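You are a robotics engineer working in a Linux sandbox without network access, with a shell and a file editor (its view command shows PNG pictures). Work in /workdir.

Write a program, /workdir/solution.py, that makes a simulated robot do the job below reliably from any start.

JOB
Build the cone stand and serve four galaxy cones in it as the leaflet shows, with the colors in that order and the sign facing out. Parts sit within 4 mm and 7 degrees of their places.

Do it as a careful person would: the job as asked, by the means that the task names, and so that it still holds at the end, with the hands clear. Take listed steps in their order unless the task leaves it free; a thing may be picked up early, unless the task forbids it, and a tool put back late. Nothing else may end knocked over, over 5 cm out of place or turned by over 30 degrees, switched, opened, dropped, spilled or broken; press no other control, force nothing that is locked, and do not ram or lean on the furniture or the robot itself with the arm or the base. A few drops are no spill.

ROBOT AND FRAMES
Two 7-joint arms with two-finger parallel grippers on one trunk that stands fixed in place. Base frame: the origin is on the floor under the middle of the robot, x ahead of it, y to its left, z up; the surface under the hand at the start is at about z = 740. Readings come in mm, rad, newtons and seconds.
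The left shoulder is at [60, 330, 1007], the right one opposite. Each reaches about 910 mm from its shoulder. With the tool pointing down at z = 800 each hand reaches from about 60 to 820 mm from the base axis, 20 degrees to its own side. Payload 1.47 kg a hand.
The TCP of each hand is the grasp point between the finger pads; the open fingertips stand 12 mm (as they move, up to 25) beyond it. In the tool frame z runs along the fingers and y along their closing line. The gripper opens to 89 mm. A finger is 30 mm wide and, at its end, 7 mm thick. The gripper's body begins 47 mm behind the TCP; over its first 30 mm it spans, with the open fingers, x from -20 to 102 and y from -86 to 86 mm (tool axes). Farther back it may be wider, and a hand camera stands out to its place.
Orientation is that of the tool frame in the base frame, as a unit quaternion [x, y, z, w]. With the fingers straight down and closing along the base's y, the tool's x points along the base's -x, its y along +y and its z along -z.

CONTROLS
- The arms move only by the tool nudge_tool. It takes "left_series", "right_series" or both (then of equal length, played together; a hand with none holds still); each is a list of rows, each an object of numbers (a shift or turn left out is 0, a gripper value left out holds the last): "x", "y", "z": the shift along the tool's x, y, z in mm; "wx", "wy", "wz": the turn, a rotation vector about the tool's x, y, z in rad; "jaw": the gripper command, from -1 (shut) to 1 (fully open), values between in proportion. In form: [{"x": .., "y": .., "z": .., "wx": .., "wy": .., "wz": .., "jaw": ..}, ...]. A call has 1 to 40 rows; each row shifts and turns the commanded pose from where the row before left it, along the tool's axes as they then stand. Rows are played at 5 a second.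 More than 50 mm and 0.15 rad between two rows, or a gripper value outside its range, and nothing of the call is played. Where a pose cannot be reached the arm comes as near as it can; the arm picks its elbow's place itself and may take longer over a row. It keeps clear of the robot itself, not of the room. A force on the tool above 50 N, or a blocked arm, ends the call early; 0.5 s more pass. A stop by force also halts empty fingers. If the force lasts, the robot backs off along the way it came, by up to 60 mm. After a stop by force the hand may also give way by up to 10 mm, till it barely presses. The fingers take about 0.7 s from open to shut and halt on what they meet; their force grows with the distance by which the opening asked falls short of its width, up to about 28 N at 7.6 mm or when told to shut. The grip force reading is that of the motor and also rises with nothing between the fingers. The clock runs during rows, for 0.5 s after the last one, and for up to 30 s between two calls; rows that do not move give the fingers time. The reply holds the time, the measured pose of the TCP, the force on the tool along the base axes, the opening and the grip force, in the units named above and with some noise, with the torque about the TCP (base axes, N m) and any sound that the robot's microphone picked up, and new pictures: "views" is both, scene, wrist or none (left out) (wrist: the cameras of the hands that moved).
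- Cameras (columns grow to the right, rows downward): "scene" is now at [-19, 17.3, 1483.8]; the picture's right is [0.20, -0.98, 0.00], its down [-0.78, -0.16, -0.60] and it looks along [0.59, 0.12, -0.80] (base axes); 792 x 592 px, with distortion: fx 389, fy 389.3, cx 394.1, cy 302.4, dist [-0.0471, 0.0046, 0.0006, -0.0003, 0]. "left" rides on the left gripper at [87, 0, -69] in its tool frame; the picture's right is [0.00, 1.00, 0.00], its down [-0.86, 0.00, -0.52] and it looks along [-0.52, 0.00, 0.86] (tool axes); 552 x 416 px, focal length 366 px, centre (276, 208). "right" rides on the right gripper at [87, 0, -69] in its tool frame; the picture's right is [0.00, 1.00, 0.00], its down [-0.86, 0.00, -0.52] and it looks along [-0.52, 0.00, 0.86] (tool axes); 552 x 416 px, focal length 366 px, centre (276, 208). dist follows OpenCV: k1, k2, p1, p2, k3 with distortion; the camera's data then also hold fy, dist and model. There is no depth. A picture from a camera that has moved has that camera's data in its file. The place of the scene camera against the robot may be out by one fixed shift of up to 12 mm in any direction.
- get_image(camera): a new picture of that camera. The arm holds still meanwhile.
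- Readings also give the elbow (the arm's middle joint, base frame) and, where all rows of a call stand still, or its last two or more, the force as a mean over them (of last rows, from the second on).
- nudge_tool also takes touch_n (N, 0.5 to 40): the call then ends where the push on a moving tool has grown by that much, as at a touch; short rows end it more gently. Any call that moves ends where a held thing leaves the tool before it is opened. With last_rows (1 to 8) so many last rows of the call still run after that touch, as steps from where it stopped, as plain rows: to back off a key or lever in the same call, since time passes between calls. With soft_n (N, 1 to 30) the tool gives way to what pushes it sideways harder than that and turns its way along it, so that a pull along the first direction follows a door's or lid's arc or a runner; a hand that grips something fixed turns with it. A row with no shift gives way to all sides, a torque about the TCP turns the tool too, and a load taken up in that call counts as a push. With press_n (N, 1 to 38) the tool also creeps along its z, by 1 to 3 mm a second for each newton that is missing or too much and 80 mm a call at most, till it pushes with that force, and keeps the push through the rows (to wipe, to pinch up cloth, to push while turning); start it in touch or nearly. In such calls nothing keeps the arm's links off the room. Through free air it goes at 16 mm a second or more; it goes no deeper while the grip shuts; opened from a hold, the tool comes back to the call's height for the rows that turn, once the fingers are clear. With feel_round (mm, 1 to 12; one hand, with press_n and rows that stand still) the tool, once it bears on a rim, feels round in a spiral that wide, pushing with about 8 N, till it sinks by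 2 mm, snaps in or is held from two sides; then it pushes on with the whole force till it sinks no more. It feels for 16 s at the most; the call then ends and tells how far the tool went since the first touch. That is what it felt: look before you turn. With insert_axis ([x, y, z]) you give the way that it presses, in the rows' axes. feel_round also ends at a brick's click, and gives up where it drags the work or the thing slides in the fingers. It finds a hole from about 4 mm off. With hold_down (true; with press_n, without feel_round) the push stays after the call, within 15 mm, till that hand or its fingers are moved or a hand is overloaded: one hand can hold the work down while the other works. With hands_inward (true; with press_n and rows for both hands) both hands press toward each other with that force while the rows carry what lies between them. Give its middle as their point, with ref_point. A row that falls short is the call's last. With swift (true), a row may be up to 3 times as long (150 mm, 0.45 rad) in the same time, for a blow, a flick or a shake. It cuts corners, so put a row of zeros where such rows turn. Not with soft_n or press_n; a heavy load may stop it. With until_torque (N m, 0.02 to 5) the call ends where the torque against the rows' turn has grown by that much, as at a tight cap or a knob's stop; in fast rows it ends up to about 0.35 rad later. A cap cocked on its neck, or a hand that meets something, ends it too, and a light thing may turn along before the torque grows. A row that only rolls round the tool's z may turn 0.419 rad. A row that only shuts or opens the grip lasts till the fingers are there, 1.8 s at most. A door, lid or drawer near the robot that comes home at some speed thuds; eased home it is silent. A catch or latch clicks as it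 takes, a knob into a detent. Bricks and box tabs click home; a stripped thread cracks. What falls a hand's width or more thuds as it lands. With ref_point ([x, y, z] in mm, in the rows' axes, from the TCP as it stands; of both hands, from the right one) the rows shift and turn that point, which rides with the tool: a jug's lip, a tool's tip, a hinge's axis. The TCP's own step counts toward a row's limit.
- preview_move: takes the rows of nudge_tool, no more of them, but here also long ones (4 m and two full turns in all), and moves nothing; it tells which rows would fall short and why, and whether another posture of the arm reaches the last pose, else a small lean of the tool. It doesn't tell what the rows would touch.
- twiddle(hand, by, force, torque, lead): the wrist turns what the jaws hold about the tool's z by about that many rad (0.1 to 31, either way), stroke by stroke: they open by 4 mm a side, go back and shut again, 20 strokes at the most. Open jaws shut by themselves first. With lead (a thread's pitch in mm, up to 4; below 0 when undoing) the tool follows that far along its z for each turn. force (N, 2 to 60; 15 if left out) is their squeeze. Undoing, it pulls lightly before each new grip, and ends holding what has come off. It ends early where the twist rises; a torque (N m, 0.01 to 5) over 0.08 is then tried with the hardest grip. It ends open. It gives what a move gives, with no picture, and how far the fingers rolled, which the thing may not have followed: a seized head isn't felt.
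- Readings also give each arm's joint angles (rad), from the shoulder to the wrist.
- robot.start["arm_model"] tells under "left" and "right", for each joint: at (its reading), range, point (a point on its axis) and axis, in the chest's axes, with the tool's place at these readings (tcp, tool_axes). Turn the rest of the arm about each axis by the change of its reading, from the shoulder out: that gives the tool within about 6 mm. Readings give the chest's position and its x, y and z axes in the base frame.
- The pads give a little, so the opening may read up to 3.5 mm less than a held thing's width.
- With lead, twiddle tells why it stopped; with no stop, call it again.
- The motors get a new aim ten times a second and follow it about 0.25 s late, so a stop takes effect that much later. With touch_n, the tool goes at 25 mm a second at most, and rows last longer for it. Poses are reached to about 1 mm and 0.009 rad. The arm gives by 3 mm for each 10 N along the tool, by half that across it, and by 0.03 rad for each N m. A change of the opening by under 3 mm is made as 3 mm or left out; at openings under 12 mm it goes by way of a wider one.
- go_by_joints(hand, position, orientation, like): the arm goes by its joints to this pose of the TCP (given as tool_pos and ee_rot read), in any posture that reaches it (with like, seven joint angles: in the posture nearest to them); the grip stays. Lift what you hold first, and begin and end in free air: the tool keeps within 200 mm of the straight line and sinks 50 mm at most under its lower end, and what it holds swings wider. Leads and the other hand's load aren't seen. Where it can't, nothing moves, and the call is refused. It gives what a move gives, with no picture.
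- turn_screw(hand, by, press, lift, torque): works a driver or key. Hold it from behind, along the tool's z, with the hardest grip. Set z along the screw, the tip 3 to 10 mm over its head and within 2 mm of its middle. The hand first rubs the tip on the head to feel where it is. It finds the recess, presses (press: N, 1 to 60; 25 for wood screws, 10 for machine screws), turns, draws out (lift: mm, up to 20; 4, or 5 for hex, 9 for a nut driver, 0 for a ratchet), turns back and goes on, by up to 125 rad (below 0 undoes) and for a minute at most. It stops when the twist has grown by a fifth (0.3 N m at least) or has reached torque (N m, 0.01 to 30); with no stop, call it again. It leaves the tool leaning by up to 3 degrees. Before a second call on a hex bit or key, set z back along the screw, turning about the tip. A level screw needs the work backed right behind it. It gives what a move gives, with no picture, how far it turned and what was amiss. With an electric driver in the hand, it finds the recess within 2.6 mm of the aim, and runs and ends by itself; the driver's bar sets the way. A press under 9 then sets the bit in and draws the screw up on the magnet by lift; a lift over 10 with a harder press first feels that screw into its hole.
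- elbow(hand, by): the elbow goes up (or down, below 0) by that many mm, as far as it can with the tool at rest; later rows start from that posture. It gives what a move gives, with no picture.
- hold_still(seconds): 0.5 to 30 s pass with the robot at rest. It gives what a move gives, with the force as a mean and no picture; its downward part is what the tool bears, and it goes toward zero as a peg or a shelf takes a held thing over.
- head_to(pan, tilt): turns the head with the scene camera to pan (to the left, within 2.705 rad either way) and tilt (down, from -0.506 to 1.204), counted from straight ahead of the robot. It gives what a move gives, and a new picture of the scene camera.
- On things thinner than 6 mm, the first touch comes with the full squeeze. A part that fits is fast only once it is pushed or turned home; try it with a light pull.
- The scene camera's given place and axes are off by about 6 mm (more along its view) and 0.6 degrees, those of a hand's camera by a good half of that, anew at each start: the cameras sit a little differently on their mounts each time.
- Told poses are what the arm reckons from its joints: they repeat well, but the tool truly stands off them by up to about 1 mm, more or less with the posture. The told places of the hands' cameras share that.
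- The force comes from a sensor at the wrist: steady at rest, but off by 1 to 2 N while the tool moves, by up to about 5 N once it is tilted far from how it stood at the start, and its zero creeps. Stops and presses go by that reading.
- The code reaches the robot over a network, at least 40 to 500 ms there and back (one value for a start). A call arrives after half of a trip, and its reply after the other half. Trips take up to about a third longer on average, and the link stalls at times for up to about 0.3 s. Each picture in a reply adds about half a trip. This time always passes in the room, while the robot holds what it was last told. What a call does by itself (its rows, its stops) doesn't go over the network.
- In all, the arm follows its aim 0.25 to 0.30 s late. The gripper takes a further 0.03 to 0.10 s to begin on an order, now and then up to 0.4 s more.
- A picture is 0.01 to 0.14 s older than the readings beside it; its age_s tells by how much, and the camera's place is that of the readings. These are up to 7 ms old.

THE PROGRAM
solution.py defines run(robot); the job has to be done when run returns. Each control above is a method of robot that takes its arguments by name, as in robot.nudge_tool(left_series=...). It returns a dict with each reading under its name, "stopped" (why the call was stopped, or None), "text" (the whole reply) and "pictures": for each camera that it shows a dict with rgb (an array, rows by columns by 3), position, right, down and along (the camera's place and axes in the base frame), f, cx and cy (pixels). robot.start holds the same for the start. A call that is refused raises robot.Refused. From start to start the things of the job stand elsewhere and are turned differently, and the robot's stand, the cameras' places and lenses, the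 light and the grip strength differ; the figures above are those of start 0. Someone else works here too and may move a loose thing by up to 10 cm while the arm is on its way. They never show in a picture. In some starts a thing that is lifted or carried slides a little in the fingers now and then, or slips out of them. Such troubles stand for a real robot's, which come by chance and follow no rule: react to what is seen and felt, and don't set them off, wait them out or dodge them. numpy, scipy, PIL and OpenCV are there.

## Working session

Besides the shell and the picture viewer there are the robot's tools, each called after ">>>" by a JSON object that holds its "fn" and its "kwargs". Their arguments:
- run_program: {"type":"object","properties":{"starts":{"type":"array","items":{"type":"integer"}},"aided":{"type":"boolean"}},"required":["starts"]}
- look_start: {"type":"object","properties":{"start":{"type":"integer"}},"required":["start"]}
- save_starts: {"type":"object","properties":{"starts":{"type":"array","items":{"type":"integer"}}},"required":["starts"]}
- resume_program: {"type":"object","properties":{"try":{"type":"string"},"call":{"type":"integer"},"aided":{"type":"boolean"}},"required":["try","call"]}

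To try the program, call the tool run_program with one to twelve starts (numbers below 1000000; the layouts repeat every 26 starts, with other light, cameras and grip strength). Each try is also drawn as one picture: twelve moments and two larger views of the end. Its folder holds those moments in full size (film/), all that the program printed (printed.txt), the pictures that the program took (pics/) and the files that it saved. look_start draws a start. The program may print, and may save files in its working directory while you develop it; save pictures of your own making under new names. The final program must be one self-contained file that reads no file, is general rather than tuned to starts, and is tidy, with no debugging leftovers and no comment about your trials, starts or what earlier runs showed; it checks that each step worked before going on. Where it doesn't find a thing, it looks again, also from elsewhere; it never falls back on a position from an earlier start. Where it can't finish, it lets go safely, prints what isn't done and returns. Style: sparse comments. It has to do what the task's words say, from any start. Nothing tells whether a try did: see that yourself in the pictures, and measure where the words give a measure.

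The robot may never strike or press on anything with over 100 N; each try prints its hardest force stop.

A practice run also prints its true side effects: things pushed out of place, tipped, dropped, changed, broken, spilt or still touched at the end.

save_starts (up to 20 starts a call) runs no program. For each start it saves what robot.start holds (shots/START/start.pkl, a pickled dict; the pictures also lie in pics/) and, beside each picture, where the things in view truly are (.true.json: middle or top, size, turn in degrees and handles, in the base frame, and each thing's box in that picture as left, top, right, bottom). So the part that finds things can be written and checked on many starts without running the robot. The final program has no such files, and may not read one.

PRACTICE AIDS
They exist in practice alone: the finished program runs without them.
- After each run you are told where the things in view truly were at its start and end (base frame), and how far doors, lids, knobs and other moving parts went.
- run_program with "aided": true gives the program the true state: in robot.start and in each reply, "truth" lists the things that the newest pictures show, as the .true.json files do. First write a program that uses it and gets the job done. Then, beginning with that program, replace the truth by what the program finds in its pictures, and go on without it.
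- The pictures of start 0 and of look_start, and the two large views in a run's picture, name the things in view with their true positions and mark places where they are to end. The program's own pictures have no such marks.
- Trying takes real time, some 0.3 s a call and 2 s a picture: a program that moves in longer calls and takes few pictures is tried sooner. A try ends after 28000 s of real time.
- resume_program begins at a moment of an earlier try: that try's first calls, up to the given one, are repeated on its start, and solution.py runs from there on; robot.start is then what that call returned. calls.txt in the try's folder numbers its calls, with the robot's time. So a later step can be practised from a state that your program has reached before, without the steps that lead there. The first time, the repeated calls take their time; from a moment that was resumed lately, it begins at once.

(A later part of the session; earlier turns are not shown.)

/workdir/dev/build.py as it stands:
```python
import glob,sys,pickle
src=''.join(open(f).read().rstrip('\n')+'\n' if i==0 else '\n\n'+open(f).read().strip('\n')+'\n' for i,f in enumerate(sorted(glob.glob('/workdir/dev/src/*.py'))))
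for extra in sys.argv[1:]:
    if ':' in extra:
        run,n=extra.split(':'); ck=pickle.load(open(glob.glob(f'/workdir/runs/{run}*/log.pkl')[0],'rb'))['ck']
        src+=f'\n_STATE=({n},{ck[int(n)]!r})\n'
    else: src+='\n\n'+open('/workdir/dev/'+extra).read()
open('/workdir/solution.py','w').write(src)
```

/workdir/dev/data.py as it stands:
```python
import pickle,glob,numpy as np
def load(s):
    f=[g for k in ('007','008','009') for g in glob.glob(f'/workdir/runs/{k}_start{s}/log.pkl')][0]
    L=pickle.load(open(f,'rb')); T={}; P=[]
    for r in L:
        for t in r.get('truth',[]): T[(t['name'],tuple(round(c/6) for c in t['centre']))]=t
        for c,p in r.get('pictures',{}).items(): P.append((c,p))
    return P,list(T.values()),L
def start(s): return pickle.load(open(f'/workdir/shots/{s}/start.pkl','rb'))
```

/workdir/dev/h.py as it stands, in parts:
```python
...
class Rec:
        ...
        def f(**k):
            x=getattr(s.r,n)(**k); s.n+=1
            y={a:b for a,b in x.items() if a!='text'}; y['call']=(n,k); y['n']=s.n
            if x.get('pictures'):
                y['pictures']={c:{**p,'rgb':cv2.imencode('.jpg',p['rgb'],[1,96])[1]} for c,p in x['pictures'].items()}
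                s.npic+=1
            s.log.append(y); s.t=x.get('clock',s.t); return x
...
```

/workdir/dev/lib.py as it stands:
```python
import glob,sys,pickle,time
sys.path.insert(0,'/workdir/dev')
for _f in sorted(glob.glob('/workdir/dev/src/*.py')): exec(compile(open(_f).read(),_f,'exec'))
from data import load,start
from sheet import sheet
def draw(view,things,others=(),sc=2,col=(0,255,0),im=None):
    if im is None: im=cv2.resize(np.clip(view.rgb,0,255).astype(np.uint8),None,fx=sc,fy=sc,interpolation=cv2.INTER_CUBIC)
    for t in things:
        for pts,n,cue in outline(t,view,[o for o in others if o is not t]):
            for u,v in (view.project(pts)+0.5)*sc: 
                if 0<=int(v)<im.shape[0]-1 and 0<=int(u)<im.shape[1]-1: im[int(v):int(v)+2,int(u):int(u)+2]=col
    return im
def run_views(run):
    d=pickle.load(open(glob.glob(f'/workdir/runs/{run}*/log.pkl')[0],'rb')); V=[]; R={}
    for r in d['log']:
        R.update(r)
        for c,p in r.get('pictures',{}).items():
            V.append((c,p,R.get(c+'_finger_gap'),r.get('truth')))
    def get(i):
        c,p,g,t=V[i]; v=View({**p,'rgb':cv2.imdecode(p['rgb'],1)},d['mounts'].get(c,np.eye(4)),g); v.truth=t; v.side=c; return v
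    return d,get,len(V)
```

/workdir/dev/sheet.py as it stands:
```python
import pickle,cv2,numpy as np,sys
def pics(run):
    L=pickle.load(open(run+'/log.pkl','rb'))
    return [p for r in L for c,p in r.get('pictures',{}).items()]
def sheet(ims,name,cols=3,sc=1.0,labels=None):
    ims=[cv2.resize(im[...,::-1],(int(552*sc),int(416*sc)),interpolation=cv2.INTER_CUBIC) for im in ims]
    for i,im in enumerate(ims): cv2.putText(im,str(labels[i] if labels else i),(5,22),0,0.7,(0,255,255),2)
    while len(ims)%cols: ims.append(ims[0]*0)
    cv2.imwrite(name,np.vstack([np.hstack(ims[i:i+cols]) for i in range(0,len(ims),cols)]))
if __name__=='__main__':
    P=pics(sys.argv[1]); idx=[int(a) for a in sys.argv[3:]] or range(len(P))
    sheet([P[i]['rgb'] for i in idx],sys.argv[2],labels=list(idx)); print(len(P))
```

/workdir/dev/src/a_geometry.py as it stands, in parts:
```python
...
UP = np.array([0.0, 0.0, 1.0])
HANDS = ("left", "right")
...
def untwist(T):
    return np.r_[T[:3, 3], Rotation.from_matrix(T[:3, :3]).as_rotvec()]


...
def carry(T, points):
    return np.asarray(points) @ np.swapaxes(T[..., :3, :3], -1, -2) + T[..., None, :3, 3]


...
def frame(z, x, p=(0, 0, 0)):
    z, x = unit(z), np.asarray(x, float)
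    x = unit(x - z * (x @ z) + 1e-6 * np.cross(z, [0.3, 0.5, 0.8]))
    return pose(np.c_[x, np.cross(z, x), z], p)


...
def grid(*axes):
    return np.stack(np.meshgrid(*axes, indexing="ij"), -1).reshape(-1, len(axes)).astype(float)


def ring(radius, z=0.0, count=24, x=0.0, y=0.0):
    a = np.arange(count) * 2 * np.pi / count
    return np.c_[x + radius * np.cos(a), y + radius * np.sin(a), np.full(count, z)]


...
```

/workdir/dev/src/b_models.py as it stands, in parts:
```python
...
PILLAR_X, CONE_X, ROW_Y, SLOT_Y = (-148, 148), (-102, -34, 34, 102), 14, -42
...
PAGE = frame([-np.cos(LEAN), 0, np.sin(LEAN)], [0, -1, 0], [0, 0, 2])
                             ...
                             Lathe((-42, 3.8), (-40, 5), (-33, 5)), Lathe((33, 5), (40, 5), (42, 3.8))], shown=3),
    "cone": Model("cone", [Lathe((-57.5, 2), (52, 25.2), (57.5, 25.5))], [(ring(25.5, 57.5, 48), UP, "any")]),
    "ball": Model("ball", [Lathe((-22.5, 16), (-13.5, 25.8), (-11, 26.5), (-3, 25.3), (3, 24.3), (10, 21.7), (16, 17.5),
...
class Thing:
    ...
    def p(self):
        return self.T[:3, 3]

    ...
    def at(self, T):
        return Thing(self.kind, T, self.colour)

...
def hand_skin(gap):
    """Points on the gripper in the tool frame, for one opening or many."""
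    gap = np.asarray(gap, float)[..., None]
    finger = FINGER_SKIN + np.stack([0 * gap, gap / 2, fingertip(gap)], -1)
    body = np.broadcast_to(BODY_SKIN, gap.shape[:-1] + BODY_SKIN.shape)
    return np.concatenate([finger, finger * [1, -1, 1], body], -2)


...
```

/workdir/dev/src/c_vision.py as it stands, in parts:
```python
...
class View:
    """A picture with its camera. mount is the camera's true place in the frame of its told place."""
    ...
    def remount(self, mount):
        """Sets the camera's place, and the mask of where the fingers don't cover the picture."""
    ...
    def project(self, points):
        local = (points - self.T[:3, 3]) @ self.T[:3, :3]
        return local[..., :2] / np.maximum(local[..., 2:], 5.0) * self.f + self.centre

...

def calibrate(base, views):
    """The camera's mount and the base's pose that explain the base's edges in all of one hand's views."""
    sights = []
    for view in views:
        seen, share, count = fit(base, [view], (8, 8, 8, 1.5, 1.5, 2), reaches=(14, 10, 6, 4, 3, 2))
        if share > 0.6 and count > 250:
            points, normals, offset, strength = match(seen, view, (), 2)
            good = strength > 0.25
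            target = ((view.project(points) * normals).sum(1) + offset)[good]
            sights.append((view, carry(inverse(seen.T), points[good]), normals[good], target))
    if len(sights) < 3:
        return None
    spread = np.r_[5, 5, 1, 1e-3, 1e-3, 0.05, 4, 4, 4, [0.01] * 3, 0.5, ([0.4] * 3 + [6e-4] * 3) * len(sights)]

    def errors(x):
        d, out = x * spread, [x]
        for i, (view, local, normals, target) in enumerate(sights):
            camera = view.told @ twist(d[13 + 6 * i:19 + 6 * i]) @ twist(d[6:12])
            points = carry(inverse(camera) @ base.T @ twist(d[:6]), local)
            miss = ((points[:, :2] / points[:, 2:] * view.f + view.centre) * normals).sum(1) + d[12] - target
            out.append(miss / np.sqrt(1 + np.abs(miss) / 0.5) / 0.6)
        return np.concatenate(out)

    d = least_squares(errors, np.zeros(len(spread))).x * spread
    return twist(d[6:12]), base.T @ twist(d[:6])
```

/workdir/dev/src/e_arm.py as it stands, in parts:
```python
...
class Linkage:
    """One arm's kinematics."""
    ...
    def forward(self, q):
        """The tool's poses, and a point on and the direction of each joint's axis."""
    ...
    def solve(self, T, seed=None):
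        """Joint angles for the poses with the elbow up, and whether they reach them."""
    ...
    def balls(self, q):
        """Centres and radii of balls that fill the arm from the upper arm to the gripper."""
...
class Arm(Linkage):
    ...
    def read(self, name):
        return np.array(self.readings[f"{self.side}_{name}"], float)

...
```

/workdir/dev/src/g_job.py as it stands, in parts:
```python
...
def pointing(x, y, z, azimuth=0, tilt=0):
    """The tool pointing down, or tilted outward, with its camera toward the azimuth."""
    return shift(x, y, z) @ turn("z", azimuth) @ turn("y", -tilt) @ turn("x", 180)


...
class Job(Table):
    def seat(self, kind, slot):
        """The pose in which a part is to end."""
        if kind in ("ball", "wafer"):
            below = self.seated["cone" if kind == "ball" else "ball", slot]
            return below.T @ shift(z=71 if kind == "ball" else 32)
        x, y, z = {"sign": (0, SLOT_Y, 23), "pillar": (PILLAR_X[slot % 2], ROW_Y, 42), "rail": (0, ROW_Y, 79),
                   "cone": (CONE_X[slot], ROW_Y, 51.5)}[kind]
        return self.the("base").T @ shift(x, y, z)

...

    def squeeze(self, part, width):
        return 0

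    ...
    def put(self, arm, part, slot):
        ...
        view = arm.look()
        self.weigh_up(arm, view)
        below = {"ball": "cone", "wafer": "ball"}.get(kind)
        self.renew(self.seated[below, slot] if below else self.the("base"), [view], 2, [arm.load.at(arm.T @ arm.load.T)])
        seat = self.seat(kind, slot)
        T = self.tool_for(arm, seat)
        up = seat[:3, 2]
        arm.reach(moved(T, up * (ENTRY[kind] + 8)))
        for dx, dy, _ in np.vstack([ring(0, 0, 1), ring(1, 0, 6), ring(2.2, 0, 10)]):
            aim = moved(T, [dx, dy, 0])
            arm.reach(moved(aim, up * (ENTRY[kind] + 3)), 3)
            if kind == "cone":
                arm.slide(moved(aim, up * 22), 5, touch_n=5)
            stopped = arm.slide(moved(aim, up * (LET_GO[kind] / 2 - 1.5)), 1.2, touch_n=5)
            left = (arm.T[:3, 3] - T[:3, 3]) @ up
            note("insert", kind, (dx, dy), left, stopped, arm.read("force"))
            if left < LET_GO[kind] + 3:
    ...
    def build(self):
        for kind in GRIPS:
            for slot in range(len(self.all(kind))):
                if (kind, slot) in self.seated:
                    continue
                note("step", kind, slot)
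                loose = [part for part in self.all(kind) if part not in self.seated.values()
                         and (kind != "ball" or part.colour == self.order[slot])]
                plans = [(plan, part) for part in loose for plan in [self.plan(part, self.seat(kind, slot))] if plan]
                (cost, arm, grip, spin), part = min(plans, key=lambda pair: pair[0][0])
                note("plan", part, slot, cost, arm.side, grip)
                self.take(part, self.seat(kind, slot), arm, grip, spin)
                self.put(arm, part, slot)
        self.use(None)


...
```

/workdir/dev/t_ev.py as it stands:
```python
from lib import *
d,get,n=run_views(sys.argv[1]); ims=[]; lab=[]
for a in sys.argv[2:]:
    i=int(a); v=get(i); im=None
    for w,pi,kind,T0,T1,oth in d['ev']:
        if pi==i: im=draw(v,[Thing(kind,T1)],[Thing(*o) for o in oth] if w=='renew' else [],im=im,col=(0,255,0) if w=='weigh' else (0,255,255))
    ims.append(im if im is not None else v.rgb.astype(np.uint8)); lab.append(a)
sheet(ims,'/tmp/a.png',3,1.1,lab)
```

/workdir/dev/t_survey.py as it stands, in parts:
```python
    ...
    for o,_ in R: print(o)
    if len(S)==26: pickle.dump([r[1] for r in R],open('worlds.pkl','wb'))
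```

View /tmp/m1.png

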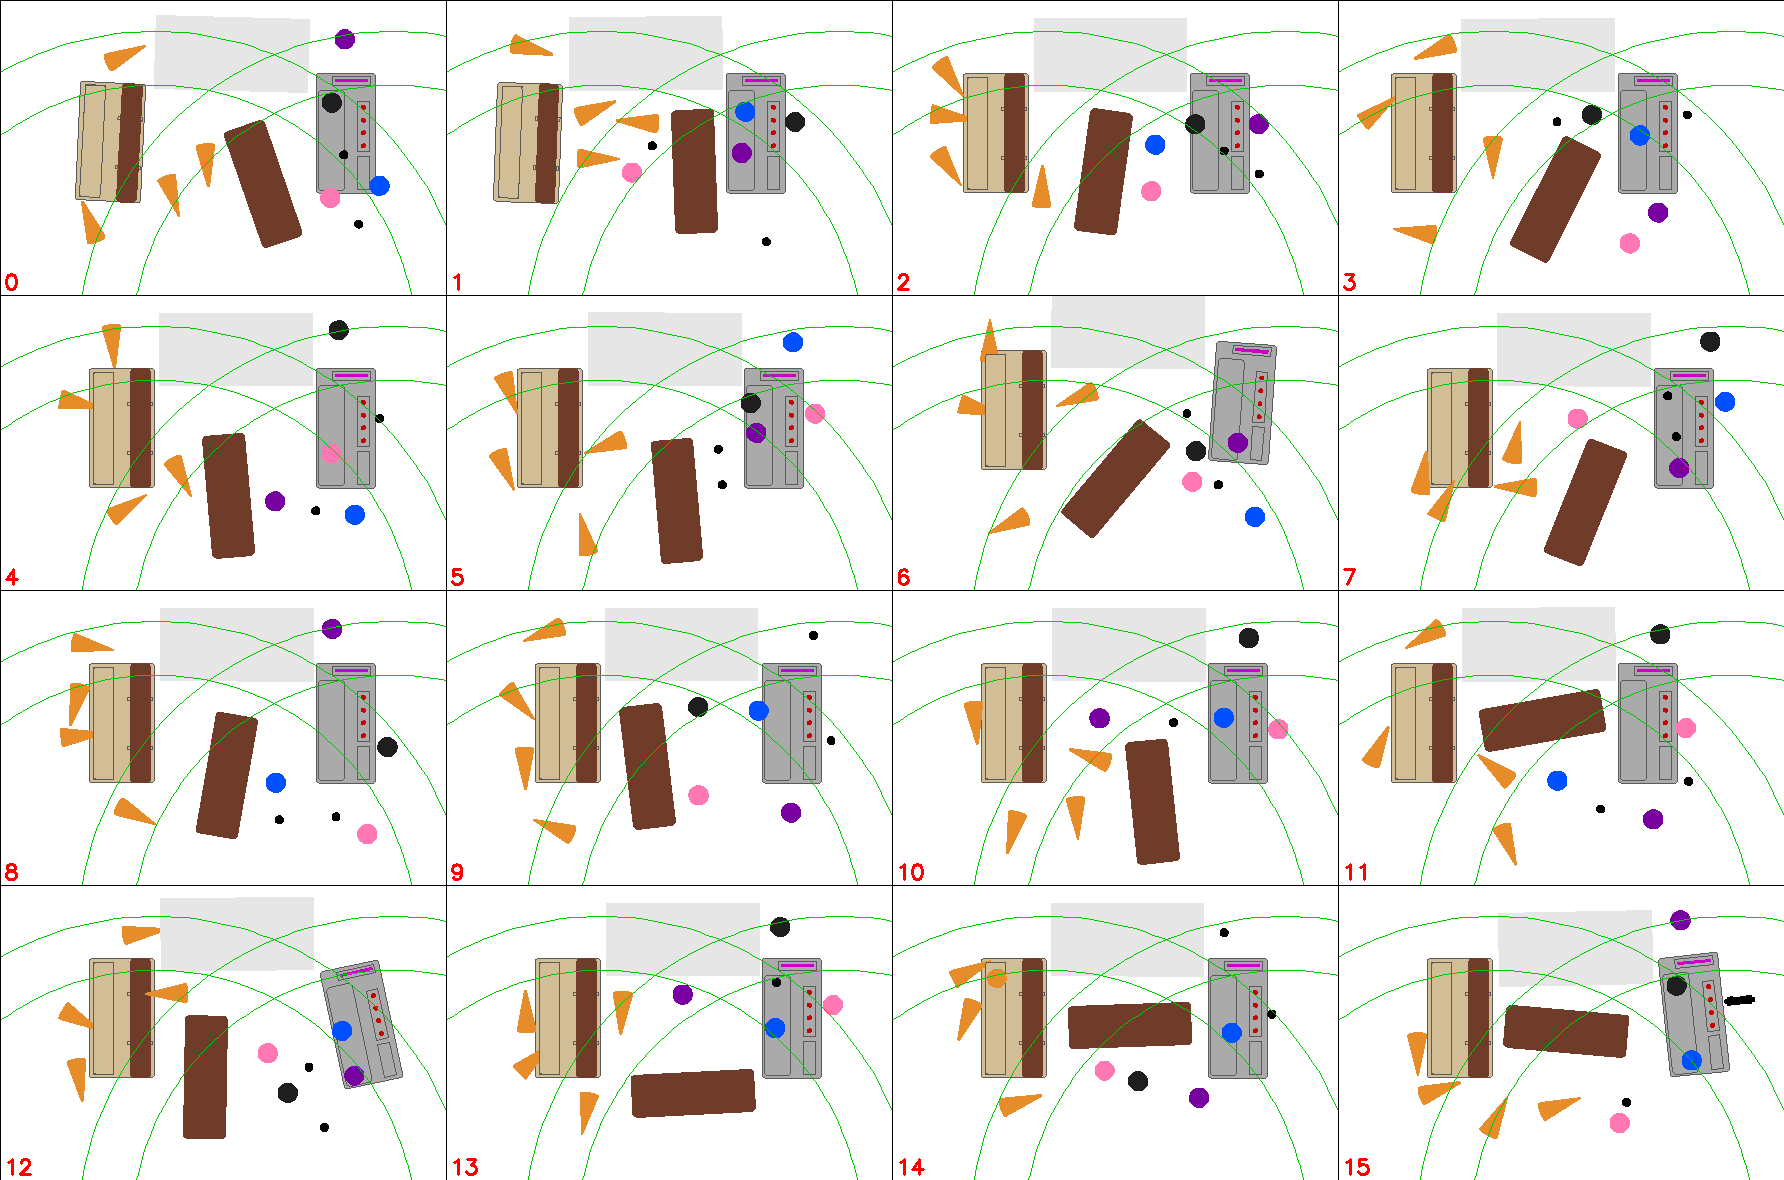

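View /tmp/m2.png

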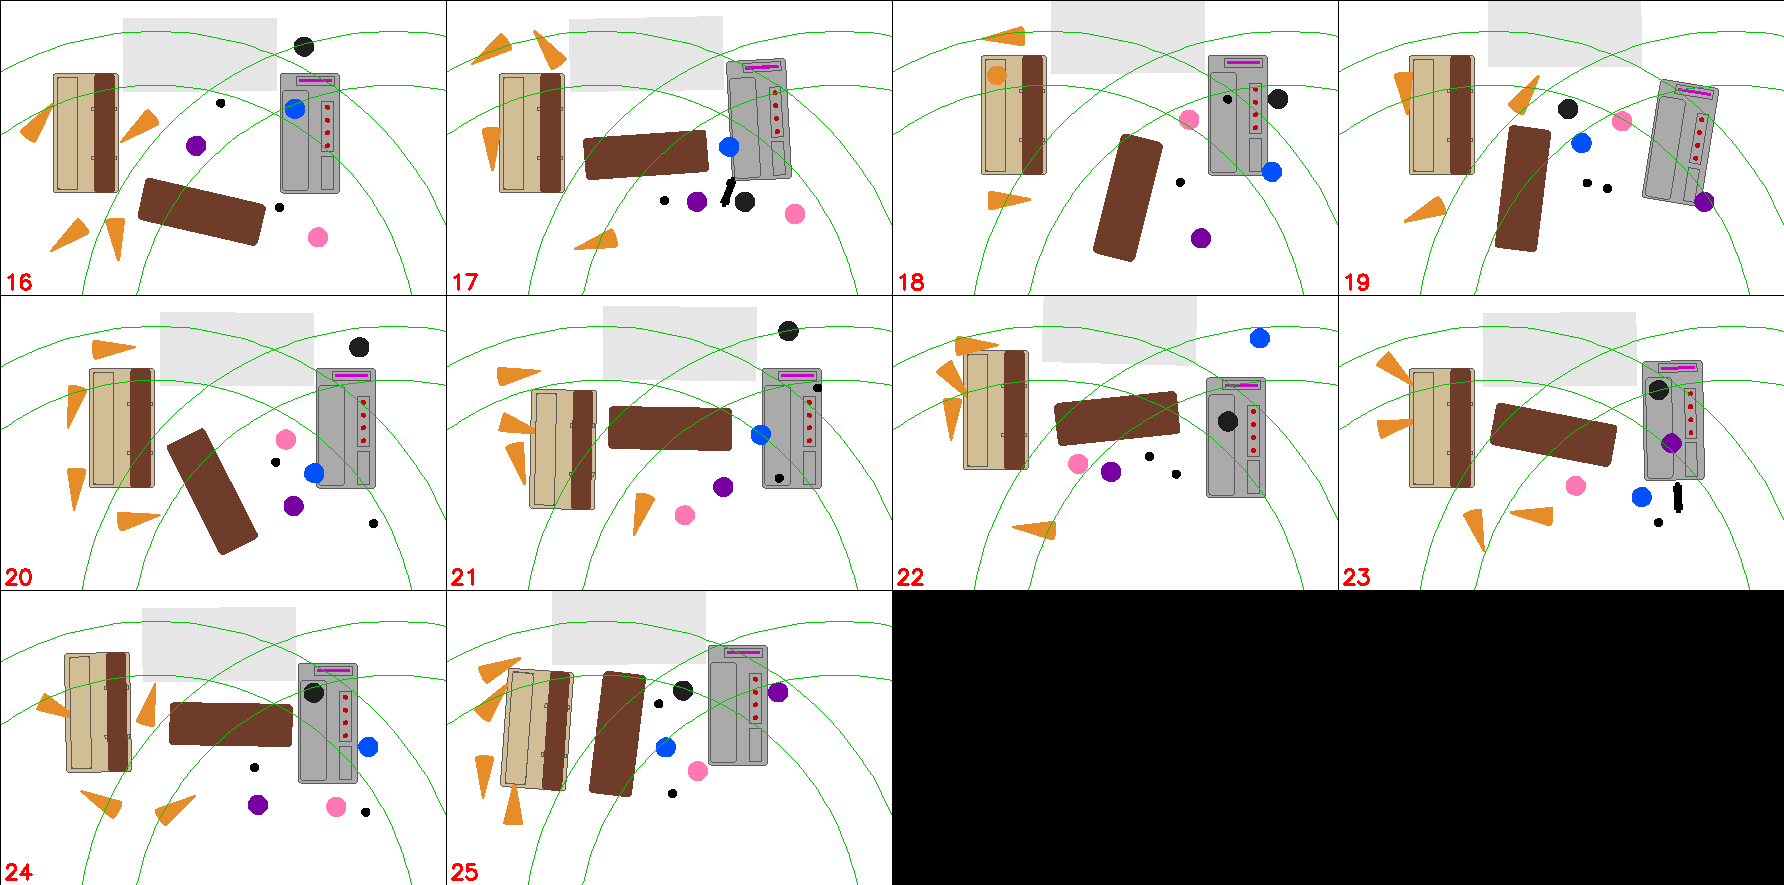

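```bash
cd /workdir/dev; export OMP_NUM_THREADS=1 OPENBLAS_NUM_THREADS=1; python3 t_ev.py 018 46 47 49 50 42 45
```

```text
(no output)
```

View /tmp/a.png

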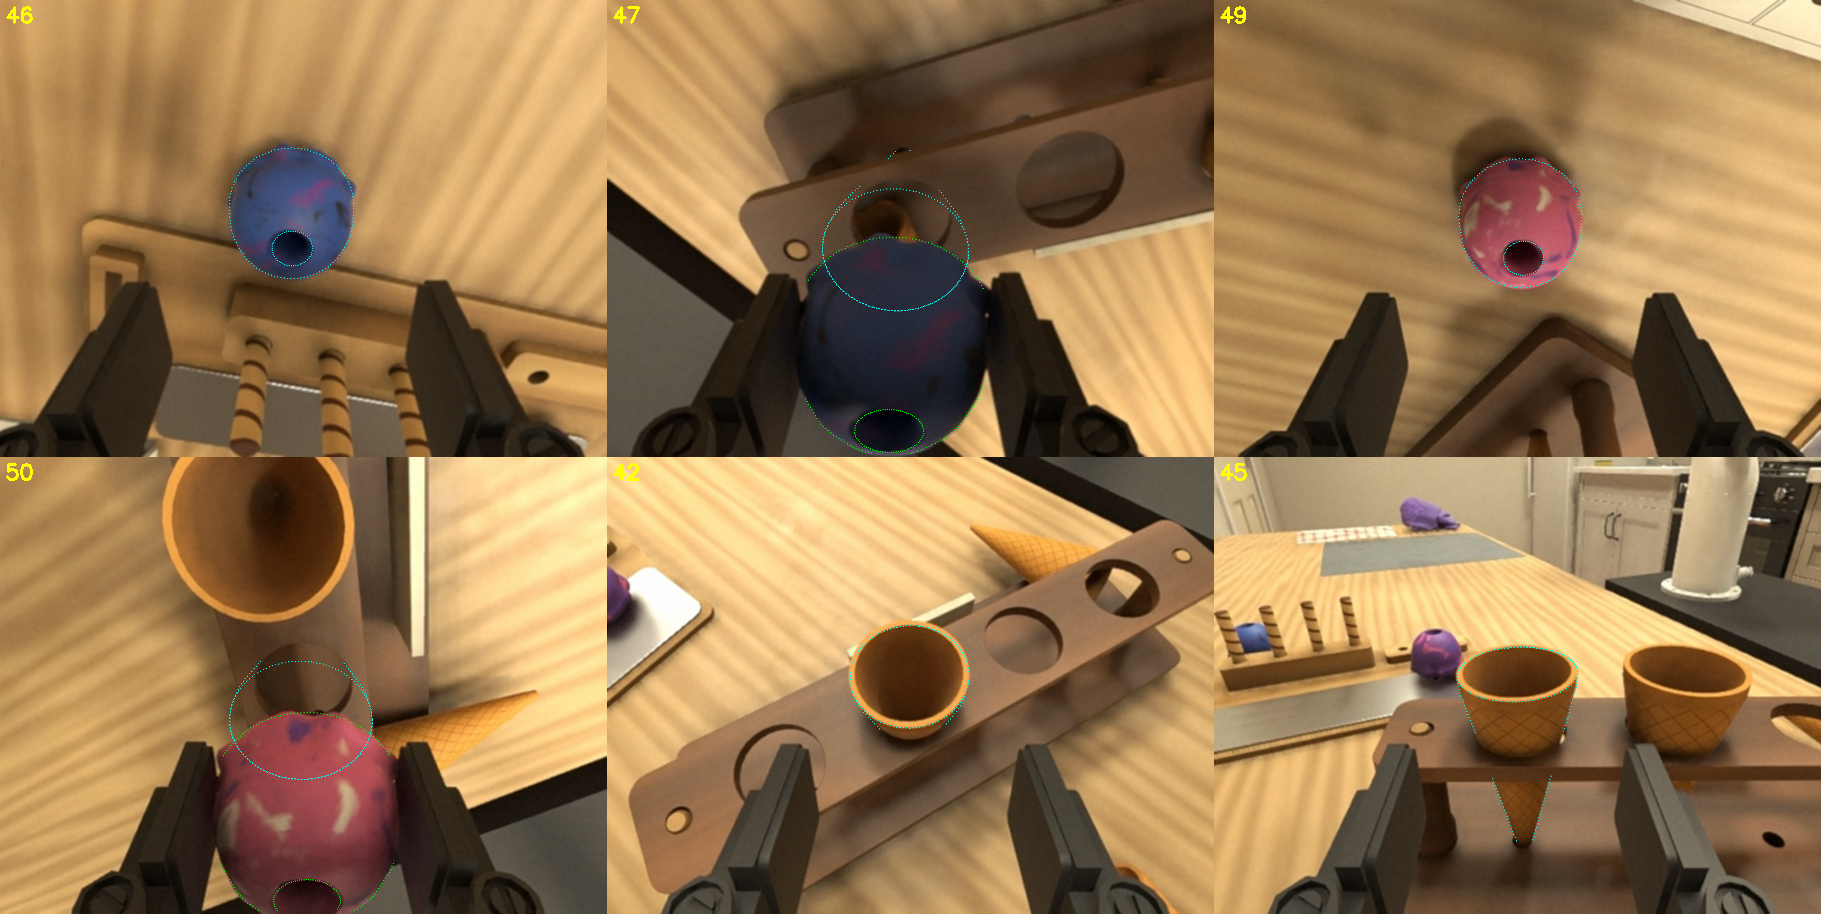

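```bash
cd /workdir/dev; python3 - <<'E'
import re
s=open('src/g_job.py').read()
s=s.replace('"sign": (0, SLOT_Y, 23)','"sign": (0, SLOT_Y, 25)').replace('ROW_Y, 51.5)','ROW_Y, 56.5)')
s=s.replace("    def squeeze(self, part, width):\n        return 0","    def squeeze(self, part, width):\n        return {\"cone\": width - 6, \"wafer\": 8}.get(part.kind, 0)")
s=s.replace("np.vstack([ring(0, 0, 1), ring(1, 0, 6), ring(2.2, 0, 10)])","np.vstack([ring(0, 0, 1), ring(1, 0, 6), ring(2.2, 0, 10)]) * (3 if kind == 'cone' else 1)")
s=s.replace("                (cost, arm, grip, spin), part = min","                if not plans: continue\n                (cost, arm, grip, spin), part = min")
s=s.replace("                if (kind, slot) in self.seated:","                if (kind, slot) in self.seated or kind == 'wafer' and ('ball', slot) not in self.seated:")
open('src/g_job.py','w').write(s)
s=open('src/b_models.py').read()
s=s.replace('[(ring(25.5, 57.5, 48), UP, "any")]','[(ring(25.5, 57.5, 48), UP, "light"), (ring(22.6, 57.5, 48), UP, "dark")]')
open('/tmp/b.py','w').write(s)
E
python3 build.py h.py 018:185; echo ok
```

```text
ok
```

>>> {"fn": "resume_program", "kwargs": {"try": "018_start7", "call": 185, "aided": true}}

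```text
start 7: the program ran to its end; ended at 504 s after 39 calls; force stops 0; side effects: cone wafer0 is still touched; picture: runs/021_start7/film.png
truly, at the start (base frame, mm): cone stand base middle [445.0, 74.0, 749.0], turned -22.0 degrees; galaxy sign middle [797.0, -215.0, 772.0], turned -90.0 degrees; stand pillar middle [628.0, -178.0, 791.0], turned -155.0 degrees; stand pillar middle [741.0, -155.0, 791.0], turned -152.0 degrees; holed rail middle [651.0, 371.0, 764.0], turned 0.0 degrees; waffle cone middle [529.0, 524.0, 754.0], turned -99.0 degrees; blue ice cream ball middle [725.0, -314.0, 762.0], turned 174.0 degrees; wafer roll middle [616.0, -248.0, 783.0], turned -90.0 degrees; waffle cone middle [488.0, 271.0, 754.0], turned 3.0 degrees; pink ice cream ball middle [678.0, 96.0, 762.0], turned 35.0 degrees; wafer roll middle [652.0, -248.0, 783.0], turned -90.0 degrees; waffle cone middle [615.0, 267.0, 754.0], turned -102.0 degrees; black ice cream ball middle [892.0, -273.0, 762.0], turned 37.0 degrees; wafer roll middle [688.0, -248.0, 783.0], turned -90.0 degrees; waffle cone middle [454.0, 464.0, 762.0], turned -116.0 degrees; purple ice cream ball middle [541.0, -187.0, 771.0], turned 170.0 degrees
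truly, at the end (base frame, mm): cone stand base middle [445.0, 74.0, 749.0], turned -22.0 degrees; galaxy sign middle [429.0, 35.0, 774.0], turned -23.0 degrees; stand pillar middle [313.0, 143.0, 791.0], turned -103.0 degrees; stand pillar middle [587.0, 31.0, 791.0], turned -130.0 degrees; holed rail middle [449.0, 87.0, 828.0], turned -22.0 degrees; waffle cone middle [529.0, 525.0, 816.0], turned -98.0 degrees; blue ice cream ball middle [725.0, -314.0, 762.0], turned 174.0 degrees; wafer roll middle [616.0, -248.0, 783.0], turned -90.0 degrees; waffle cone middle [488.0, 271.0, 754.0], turned 3.0 degrees; pink ice cream ball middle [678.0, 96.0, 762.0], turned 35.0 degrees; wafer roll middle [652.0, -248.0, 783.0], turned -90.0 degrees; waffle cone middle [615.0, 267.0, 754.0], turned -102.0 degrees; black ice cream ball middle [892.0, -273.0, 762.0], turned 37.0 degrees; wafer roll middle [688.0, -248.0, 783.0], turned -90.0 degrees; waffle cone middle [356.0, 126.0, 805.0], turned -17.0 degrees; purple ice cream ball middle [541.0, -187.0, 771.0], turned 170.0 degrees
_R.n=_STATE[0]; load_state(_J,_STATE[1]); _J.build()
                                                         ~~~~~~~~^^
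  File "solution.py", line 1241, in build
    self.put(arm, part, slot)
    ~~~~~~~~^^^^^^^^^^^^^^^^^
  File "solution.py", line 1193, in put
    arm.travel(seat @ shift(z=rise) @ GRIPS[kind].spins[cost.argmin()] @ hold, self.things)
    ~~~~~~~~~~^^^^^^^^^^^^^^^^^^^^^^^^^^^^^^^^^^^^^^^^^^^^^^^^^^^^^^^^^^^^^^^^^^^^^^^^^^^^^
  File "solution.py", line 842, in travel
    raise Trouble(f"no clear way for the {self.side} hand")
<run_path>.Trouble: no clear way for the left hand
```

```bash
cd /workdir; cat runs/021_start7/notes.txt | cut -c1-200 | head -20
```

```text
[185 p-1 0s] step cone 0
[185 p-1 0s] plan cone@[452.6, 463.0, 763.3]^[-0.897, 0.435] 0 1.86 left 26
[189 p0 418s] renew cone [455.6, 466.1, 761.7] d[3.0, 3.1, -1.6] 3.4deg sh0.89 n198 err[0.6, -0.9, 0.7] tilt87.2/87
[193 p0 426s] gripped cone@[455.6, 466.1, 761.7]^[-0.874, 0.484] 47.50 51.00
[198 p1 441s] weigh cone [353.4, 124.5, 921.7] d[-0.3, -0.5, -0.7] 1.9deg sh0.99 n212 err[-0.6, -0.5, -2.3] tilt1.8/1
[198 p1 441s] renew base [445.7, 76.4, 751.7] d[1.4, 3.0, -0.4] 0.0deg sh0.85 n39 err[0.7, 2.4, 2.7] tilt0.1/0
[206 p1 457s] insert cone [0.0, 0.0] 1.08 None [0.5, 0.3, -0.3]
[211 p2 464s] renew cone [356.9, 130.4, 803.2] d[0.8, 3.2, -4.8] 4.6deg sh0.72 n142 err[0.9, 4.4, -1.8] tilt4.7/0
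[211 p2 464s] step cone 1
[211 p2 464s] plan cone@[527.0, 524.3, 756.0]^[-0.976, 0.109] 1 2.32 left 24
[217 p3 491s] renew cone [529.0, 524.7, 754.7] d[1.9, 0.4, -1.3] 0.6deg sh0.86 n192 err[-0.0, 0.7, 0.7] tilt79.3/79
[222 p3 500s] gripped cone@[529.0, 524.7, 754.7]^[-0.978, 0.099] 47.20 51.00
Traceback (most recent call last):
  File "solution.py", line 1320, in run
    if _STATE: _R.n=_STATE[0]; load_state(_J,_STATE[1]); _J.build()
                                                         ~~~~~~~~^^
  File "solution.py", line 1241, in build
    self.put(arm, part, slot)
    ~~~~~~~~^^^^^^^^^^^^^^^^^
  File "solution.py", line 1193, in put
```

```bash
cd /workdir/dev; cat t_arm.py; python3 - <<'E'
from lib import *
S=start(0); k=Linkage(S,'left')
np.set_printoptions(precision=1,suppress=True)
q=k.solve(pointing(700,330,800,0,40))[0]; T,p,a=k.forward(q); print(q.round(2)); print(p[0]); print(a[0]); print(k.balls(q)[0][0]); print(k.low,k.high)
print(len(hand_skin(50.0)))
E
grep -n "stopped" ../runs/021_start7/calls.txt | head -3; tail -5 ../runs/021_start7/calls.txt | cut -c1-250
```

```text
from lib import *
ims=[]
for s in (0,3,9,14):
    S=start(s); v=View(S['pictures']['scene'],np.eye(4)); im=cv2.resize(np.clip(v.rgb,0,255).astype(np.uint8),None,fx=2,fy=2)
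    for h in HANDS:
        K=Linkage(S,h); q=np.array(S[h+'_joint angles']); T,P,A=[a[0] for a in K.forward(q)]
        z=T[:3,2]; neck=T[:3,3]-247*z; wrist=P[5]-A[5]*((P[5]-neck)@A[5])
        fore=A[4]*np.sign(A[4]@(P[3]-wrist))
        B=[(T[:3,3]-b*z,38,(0,255,0)) for b in (175,215,255)]+[(wrist+A[5]*l,40,(255,0,0) if l>0 else (255,255,0)) for l in (-30,30)]+[(wrist+fore*l,r,(0,0,255)) for l,r in ((90,45),(150,45),(210,48),(270,50))]
        for c,r,col in B:
            d=unit(c-v.T[:3,3]); e=frame(d,[1,.1,.2],c); pts=(v.project(carry(e,ring(r,0,40)))*2).astype(np.int32)
            cv2.polylines(im,[pts],True,col,1)
    ims.append(cv2.resize(im[:640,300:],None,fx=.75,fy=.75))
cv2.imwrite('/tmp/a.png',np.vstack([np.hstack(ims[:2]),np.hstack(ims[2:])])[...,::-1])
[[ 0.   0.6 -0.   2.1  0.  -0.3  0. ]]
[[  59.7  330.  1006.9]
 [  59.7  330.  1006.9]
 [ 225.8  330.  1248.3]
 [ 269.   329.9 1218.5]
 [ 483.2  330.   940.2]
 [ 483.2  330.   940.2]
 [ 603.7  330.   914.8]]
[[ 0.   0.  -1. ]
 [ 0.   1.   0. ]
 [-0.6  0.  -0.8]
 [ 0.   1.   0. ]
 [-0.4  0.   0.9]
 [ 0.   1.  -0. ]
 [-0.6 -0.   0.8]]
[[ 584.3  330.   937.9]
 [ 569.9  330.   955. ]
 [ 555.6  330.   972.1]
 [ 541.2  330.   989.2]
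 [ 521.9  330.   972.9]
 [ 502.6  330.   956.5]
 [ 483.2  330.   940.2]
 [ 452.6  330.   980. ]
 [ 422.   330.  1019.7]
 [ 391.4  330.  1059.5]
 [ 360.8  330.  1099.2]
 [ 330.2  330.  1139. ]
 [ 299.6  330.  1178.7]
 [ 269.   330.  1218.5]
 [ 199.2  330.  1148. ]
 [ 129.4  330.  1077.4]]
[-3.  -2.  -3.   0.5 -3.  -0.9 -3. ] [3.  2.  3.  3.1 3.  2.3 2.6]
654
220 497.1 s nudge_tool
221 498.2 s nudge_tool
222 499.8 s nudge_tool
223 501.2 s nudge_tool
224 504.2 s nudge_tool
```

```bash
cd /workdir/dev; export OMP_NUM_THREADS=1 OPENBLAS_NUM_THREADS=1; cat t_survey.py | head -30; cat > t_page.py <<'E'
from lib import *
WW=pickle.load(open('worlds.pkl','rb'))
print(np.round([[w[1][2,3] for w in W if w[0]=='base'][0] for W in WW],1))
def page(v,T,u0,u1,v0,v1,sc):
    g=grid(np.arange(v1,v0,-1/sc),np.arange(u0,u1,1/sc),[0])[:,[1,0,2]]
    uv=v.project(carry(T@PAGE,g)).astype(np.float32).reshape(len(np.arange(v1,v0,-1/sc)),-1,2)
    return cv2.remap(v.rgb,uv,None,cv2.INTER_LINEAR).astype(np.uint8)
ims=[]
for s in range(26):
    P,T,L=load(s); lf=[w[1] for w in WW[s] if w[0]=='leaflet'][0]
    v=View(P[0][1],np.eye(4)); im=page(v,lf,0,212,0,110,1.2); cv2.putText(im,str(s),(2,20),0,.7,(255,0,0),2); ims.append(im)
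ims+=[ims[0]*0]*4
top=np.vstack([np.hstack(ims[i:i+6]) for i in range(0,30,6)])
d,get,n=run_views('020_start2'); lf=[w[1] for w in pickle.load(open('/workdir/runs/020_start2/world.pkl','rb')) if w[0]=='leaflet'][0]
b=np.hstack([page(get(i),lf,-212,212,0,297,1.2) for i in (0,6,11)])
cv2.imwrite('/tmp/a.png',np.vstack([top[:,:b.shape[1]],b])[...,::-1])
E
python3 t_page.py
```

```text
from t_search import *
import multiprocessing as mp
def survey(V):
    hv=V[1:]; flip=turn('z',180); info=[]
    lf,sh,n=settle(search('leaflet',V,[],1,((650,950),(-200,400))),hv,[]); info.append(sh)
    b=search('base',hv,[lf],1)[0]; base,sh,n=settle([b,b.at(b.T@flip)],hv,[lf]); info.append(sh)
    r=search('rail',hv,[lf,base],1)[0]; rail,sh,n=settle([r.at(r.T@shift(x)) for x in (0,-68,68)],hv,[lf]); info.append(sh)
    fl=frame(UP,rail.T[:3,0],[*rail.p[:2],TABLE])
    cb,sh,n=settle([Thing('cone board',fl@f@shift(y=52)) for f in (np.eye(4),flip)],hv,[lf],2); info.append(sh)
    t=search('topping board',hv,[lf],1)[0]; tb,sh,n=settle([t,t.at(t.T@shift(-20,40)@flip@shift(20,-40))],hv,[lf]); info.append(sh)
    sign,sh,n=settle([Thing('sign',tb.T@shift(146,-15,32)@turn('z',-90))],hv,[lf,tb],1); info.append(sh)
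    W=[]
    for x in WAFER_X:
        w,sh,n=settle([Thing('wafer',tb.T@shift(x,-48,43.5))],hv,[lf,tb],1); W.append(w); info.append(sh)
    fixed=[lf,base,rail,cb,tb,sign]+W
    balls=find('ball',4,hv,[lf,sign],fixed)
    for i,nm in name_colours([colour_of(b,hv) for b in balls],list(COLOURS)).items(): balls[i].colour=nm
    cones=find('cone',4,hv,[lf]+balls,fixed,[Thing('cone',cb.T@shift(x,50,63)) for x in RACK_X])
    pillars=find('pillar',2,hv,[lf,base,rail,sign]+W+balls+cones,fixed+balls)
    return fixed+balls+cones+pillars,info
def one(s):
    V,T=views(s); t0=time.time(); th,info=survey(V)
    out=f'{s} {np.round(info,2)} {time.time()-t0:.0f}s\n   '
    for t in th:
        nm={'cone':'waffle','ball':f'{t.colour} ice'}.get(t.kind,t.kind)
        c=[x for x in T if nm in x['name']]
        if not c: continue
        x=min(c,key=lambda x:np.linalg.norm(t.p-x['centre'])); e=np.linalg.norm(t.p-x['centre'])
        out+=f" {t.kind[:2]}:{e:.0f},{angle(t.T[:3,2],UP)-x['tilt']:.0f}"+(f"({t.score:.1f})" if hasattr(t,'score') else '')
    return out,[(t.kind,t.T,t.colour) for t in th]
[749.7 750.  756.  747.2 748.7 751.3 748.6 749.3 748.9 751.6 751.5 750.3
 750.2 749.4 750.3 753.  748.8 748.4 751.  749.7 750.9 747.9 748.5 752.7
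 749.3 749.5]
```

View /tmp/a.png

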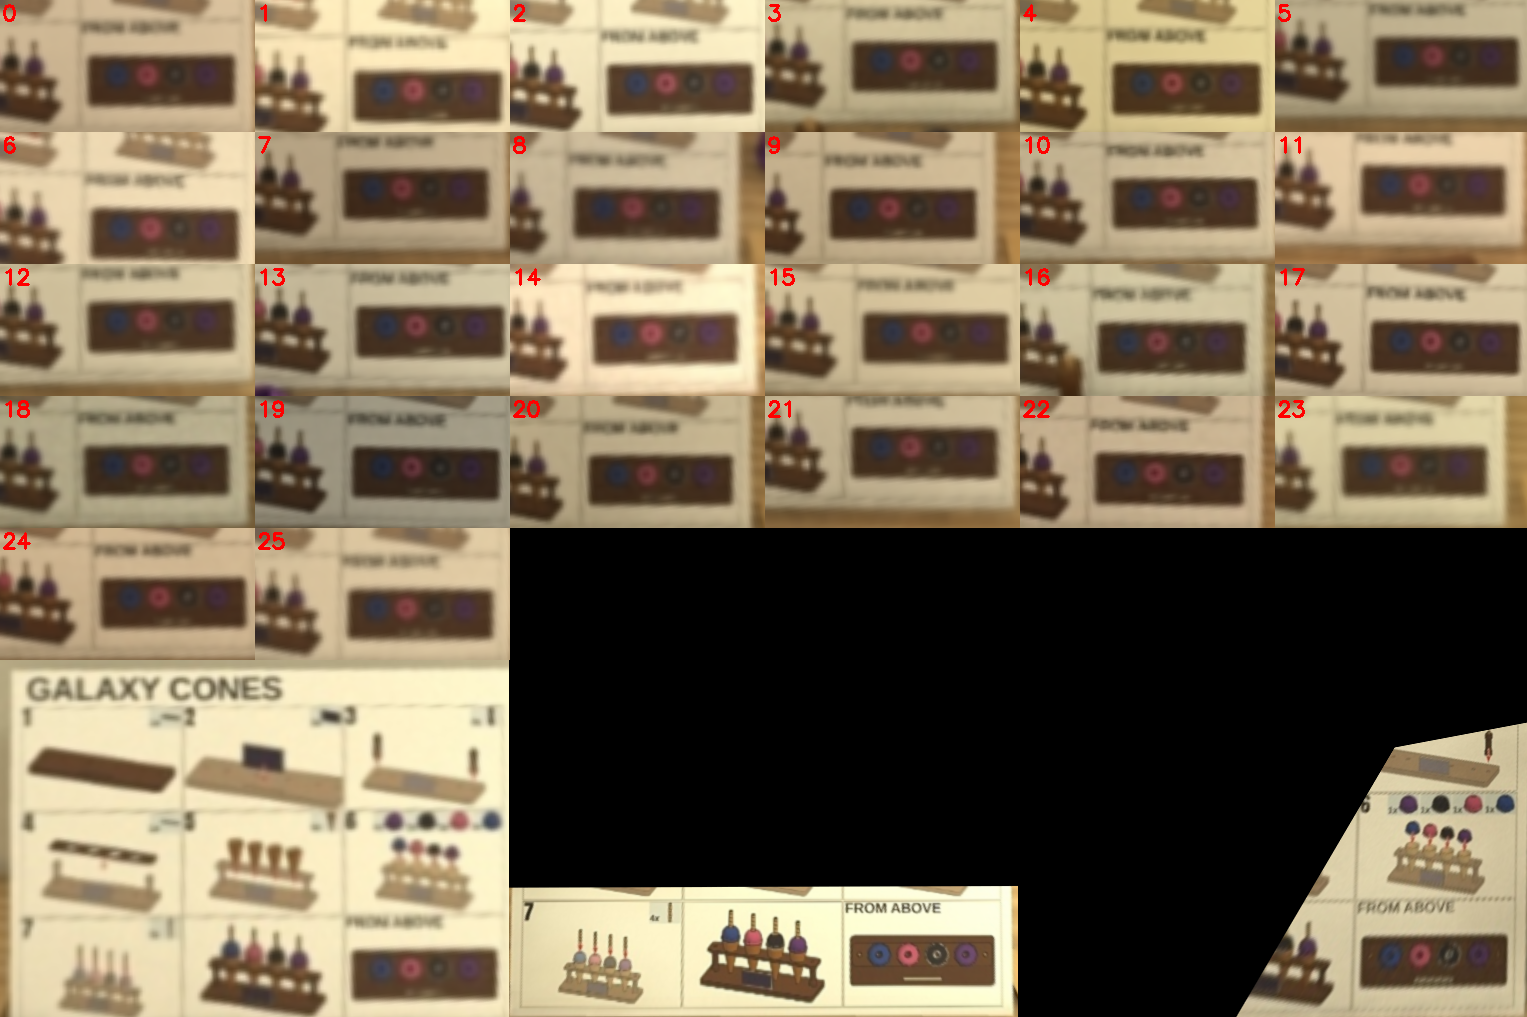

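```bash
cd /workdir/dev; export OMP_NUM_THREADS=1 OPENBLAS_NUM_THREADS=1; cat > t_cal2.py <<'E'
from lib import *
import re
np.set_printoptions(precision=1,suppress=True,linewidth=150)
src=open('src/c_vision.py').read(); f=src[src.index('def calibrate'):]
for run in ('018','020_start2','020_start10','020_start12','020_start13'):
    d,get,n=run_views(run); W=[Thing(*w) for w in pickle.load(open(glob.glob(f'/workdir/runs/{run}*/world.pkl')[0],'rb'))]
    base=[w for w in W if w.kind=='base'][0]; V=[get(i) for i in range(1,22)]
    tr=[t for r in d['log'] for t in r.get('truth',[]) if 'stand base' in t['name']][0]['centre']
    for zs in ('1','0.05','5'):
        exec(f.replace('5, 5, 1, 1e-3',f'5, 5, {zs}, 1e-3')); out=''
        for h in HANDS:
            vs=[v for v in V if v.side==h]
            for v in vs: v.remount(np.eye(4))
            m,T=calibrate(base.at(frame(UP,base.T[:3,0],[*base.p[:2],749])),vs); u=untwist(m)
            out+=f'{h} {T[:3,3]-tr} m{u[:3]} {u[3:]*1000} '
        print(run,zs,out)
E
python3 t_cal2.py
```

```text
018 1 left [-0.3  0.6  0.8] m[-1.4 -1.2  1.7] [ 1.8  1.5 -3.6] right [-0.4  0.3 -0. ] m[4.3 2.7 7.5] [2.2 0.3 4.2] 
018 0.05 left [-0.1  0.5  0. ] m[-1.4 -1.6  2.4] [ 1.6  1.3 -3.3] right [-0.4  0.3 -0. ] m[4.3 2.7 7.4] [2.2 0.3 4.2] 
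018 5 left [-0.4  0.6  1.2] m[-1.3 -0.9  1.3] [ 1.9  1.5 -3.9] right [-0.4  0.3 -0. ] m[4.3 2.7 7.5] [2.2 0.3 4.2] 
020_start2 1 left [-1.1  0.4  0.3] m[0.7 3.3 5.7] [ 3.9  5.4 -2. ] right [-1.7 -0.4 -0.1] m[3.3 1.3 0.2] [-3.4  5.7 -4.4] 
020_start2 0.05 left [-1.1  0.3  0. ] m[0.7 3.1 6. ] [ 3.8  5.4 -2. ] right [-1.7 -0.4 -0. ] m[3.3 1.4 0.1] [-3.4  5.7 -4.4] 
020_start2 5 left [-1.2  0.4  0.4] m[0.7 3.3 5.6] [ 3.9  5.4 -2. ] right [-1.7 -0.4 -0.1] m[3.3 1.3 0.2] [-3.4  5.7 -4.4] 
020_start10 1 left [-0.1  0.1  0.4] m[ 1.3 -1.3 -3.8] [ 4.5 -0.8  2.1] right [-0.9  0.4  0.2] m[0.5 1.9 5.6] [ 0.6  2.8 -7.4] 
020_start10 0.05 left [-0.   0.1  0. ] m[ 1.4 -1.5 -3.5] [ 4.4 -0.9  2.3] right [-0.8  0.4  0. ] m[0.5 1.8 5.7] [ 0.6  2.8 -7.4] 
020_start10 5 left [-0.1  0.1  0.6] m[ 1.3 -1.2 -3.9] [ 4.6 -0.8  2. ] right [-0.9  0.4  0.2] m[0.5 1.9 5.5] [ 0.6  2.8 -7.4] 
020_start12 1 left [-0.1  1.6  0.3] m[ 2.   0.2 -2.2] [-5.   5.9  2.4] right [-0.2  1.5  0.8] m[-2.4  0.1 12. ] [ 4.4  1.9 -0.1] 
020_start12 0.05 left [-0.1  1.5  0. ] m[ 2.   0.1 -1.9] [-5.1  5.9  2.4] right [0.1 1.8 0. ] m[-2.5 -0.4 12.7] [ 4.4  2.  -0.5] 
020_start12 5 left [-0.2  1.6  0.4] m[ 2.   0.3 -2.3] [-5.   5.9  2.4] right [-0.3  1.4  1.3] m[-2.4  0.3 11.6] [4.4 1.8 0.1] 
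020_start13 1 left [-0.1 -0.2  0.2] m[-1.2 -2.3 -5.4] [-3.3  0.2 -0.2] right [ 0.7 -0.3  0.7] m[ 0.8 -2.1 -7.8] [-2.8 -9.2  0.1] 
020_start13 0.05 left [-0.  -0.2  0. ] m[-1.2 -2.4 -5.2] [-3.4  0.2 -0.1] right [ 0.8 -0.2  0. ] m[ 0.7 -2.5 -7.2] [-2.9 -9.  -0.3] 
020_start13 5 left [-0.1 -0.2  0.4] m[-1.2 -2.2 -5.5] [-3.3  0.3 -0.3] right [ 0.7 -0.3  1. ] m[ 0.8 -2.  -8. ] [-2.8 -9.3  0.3] 
```

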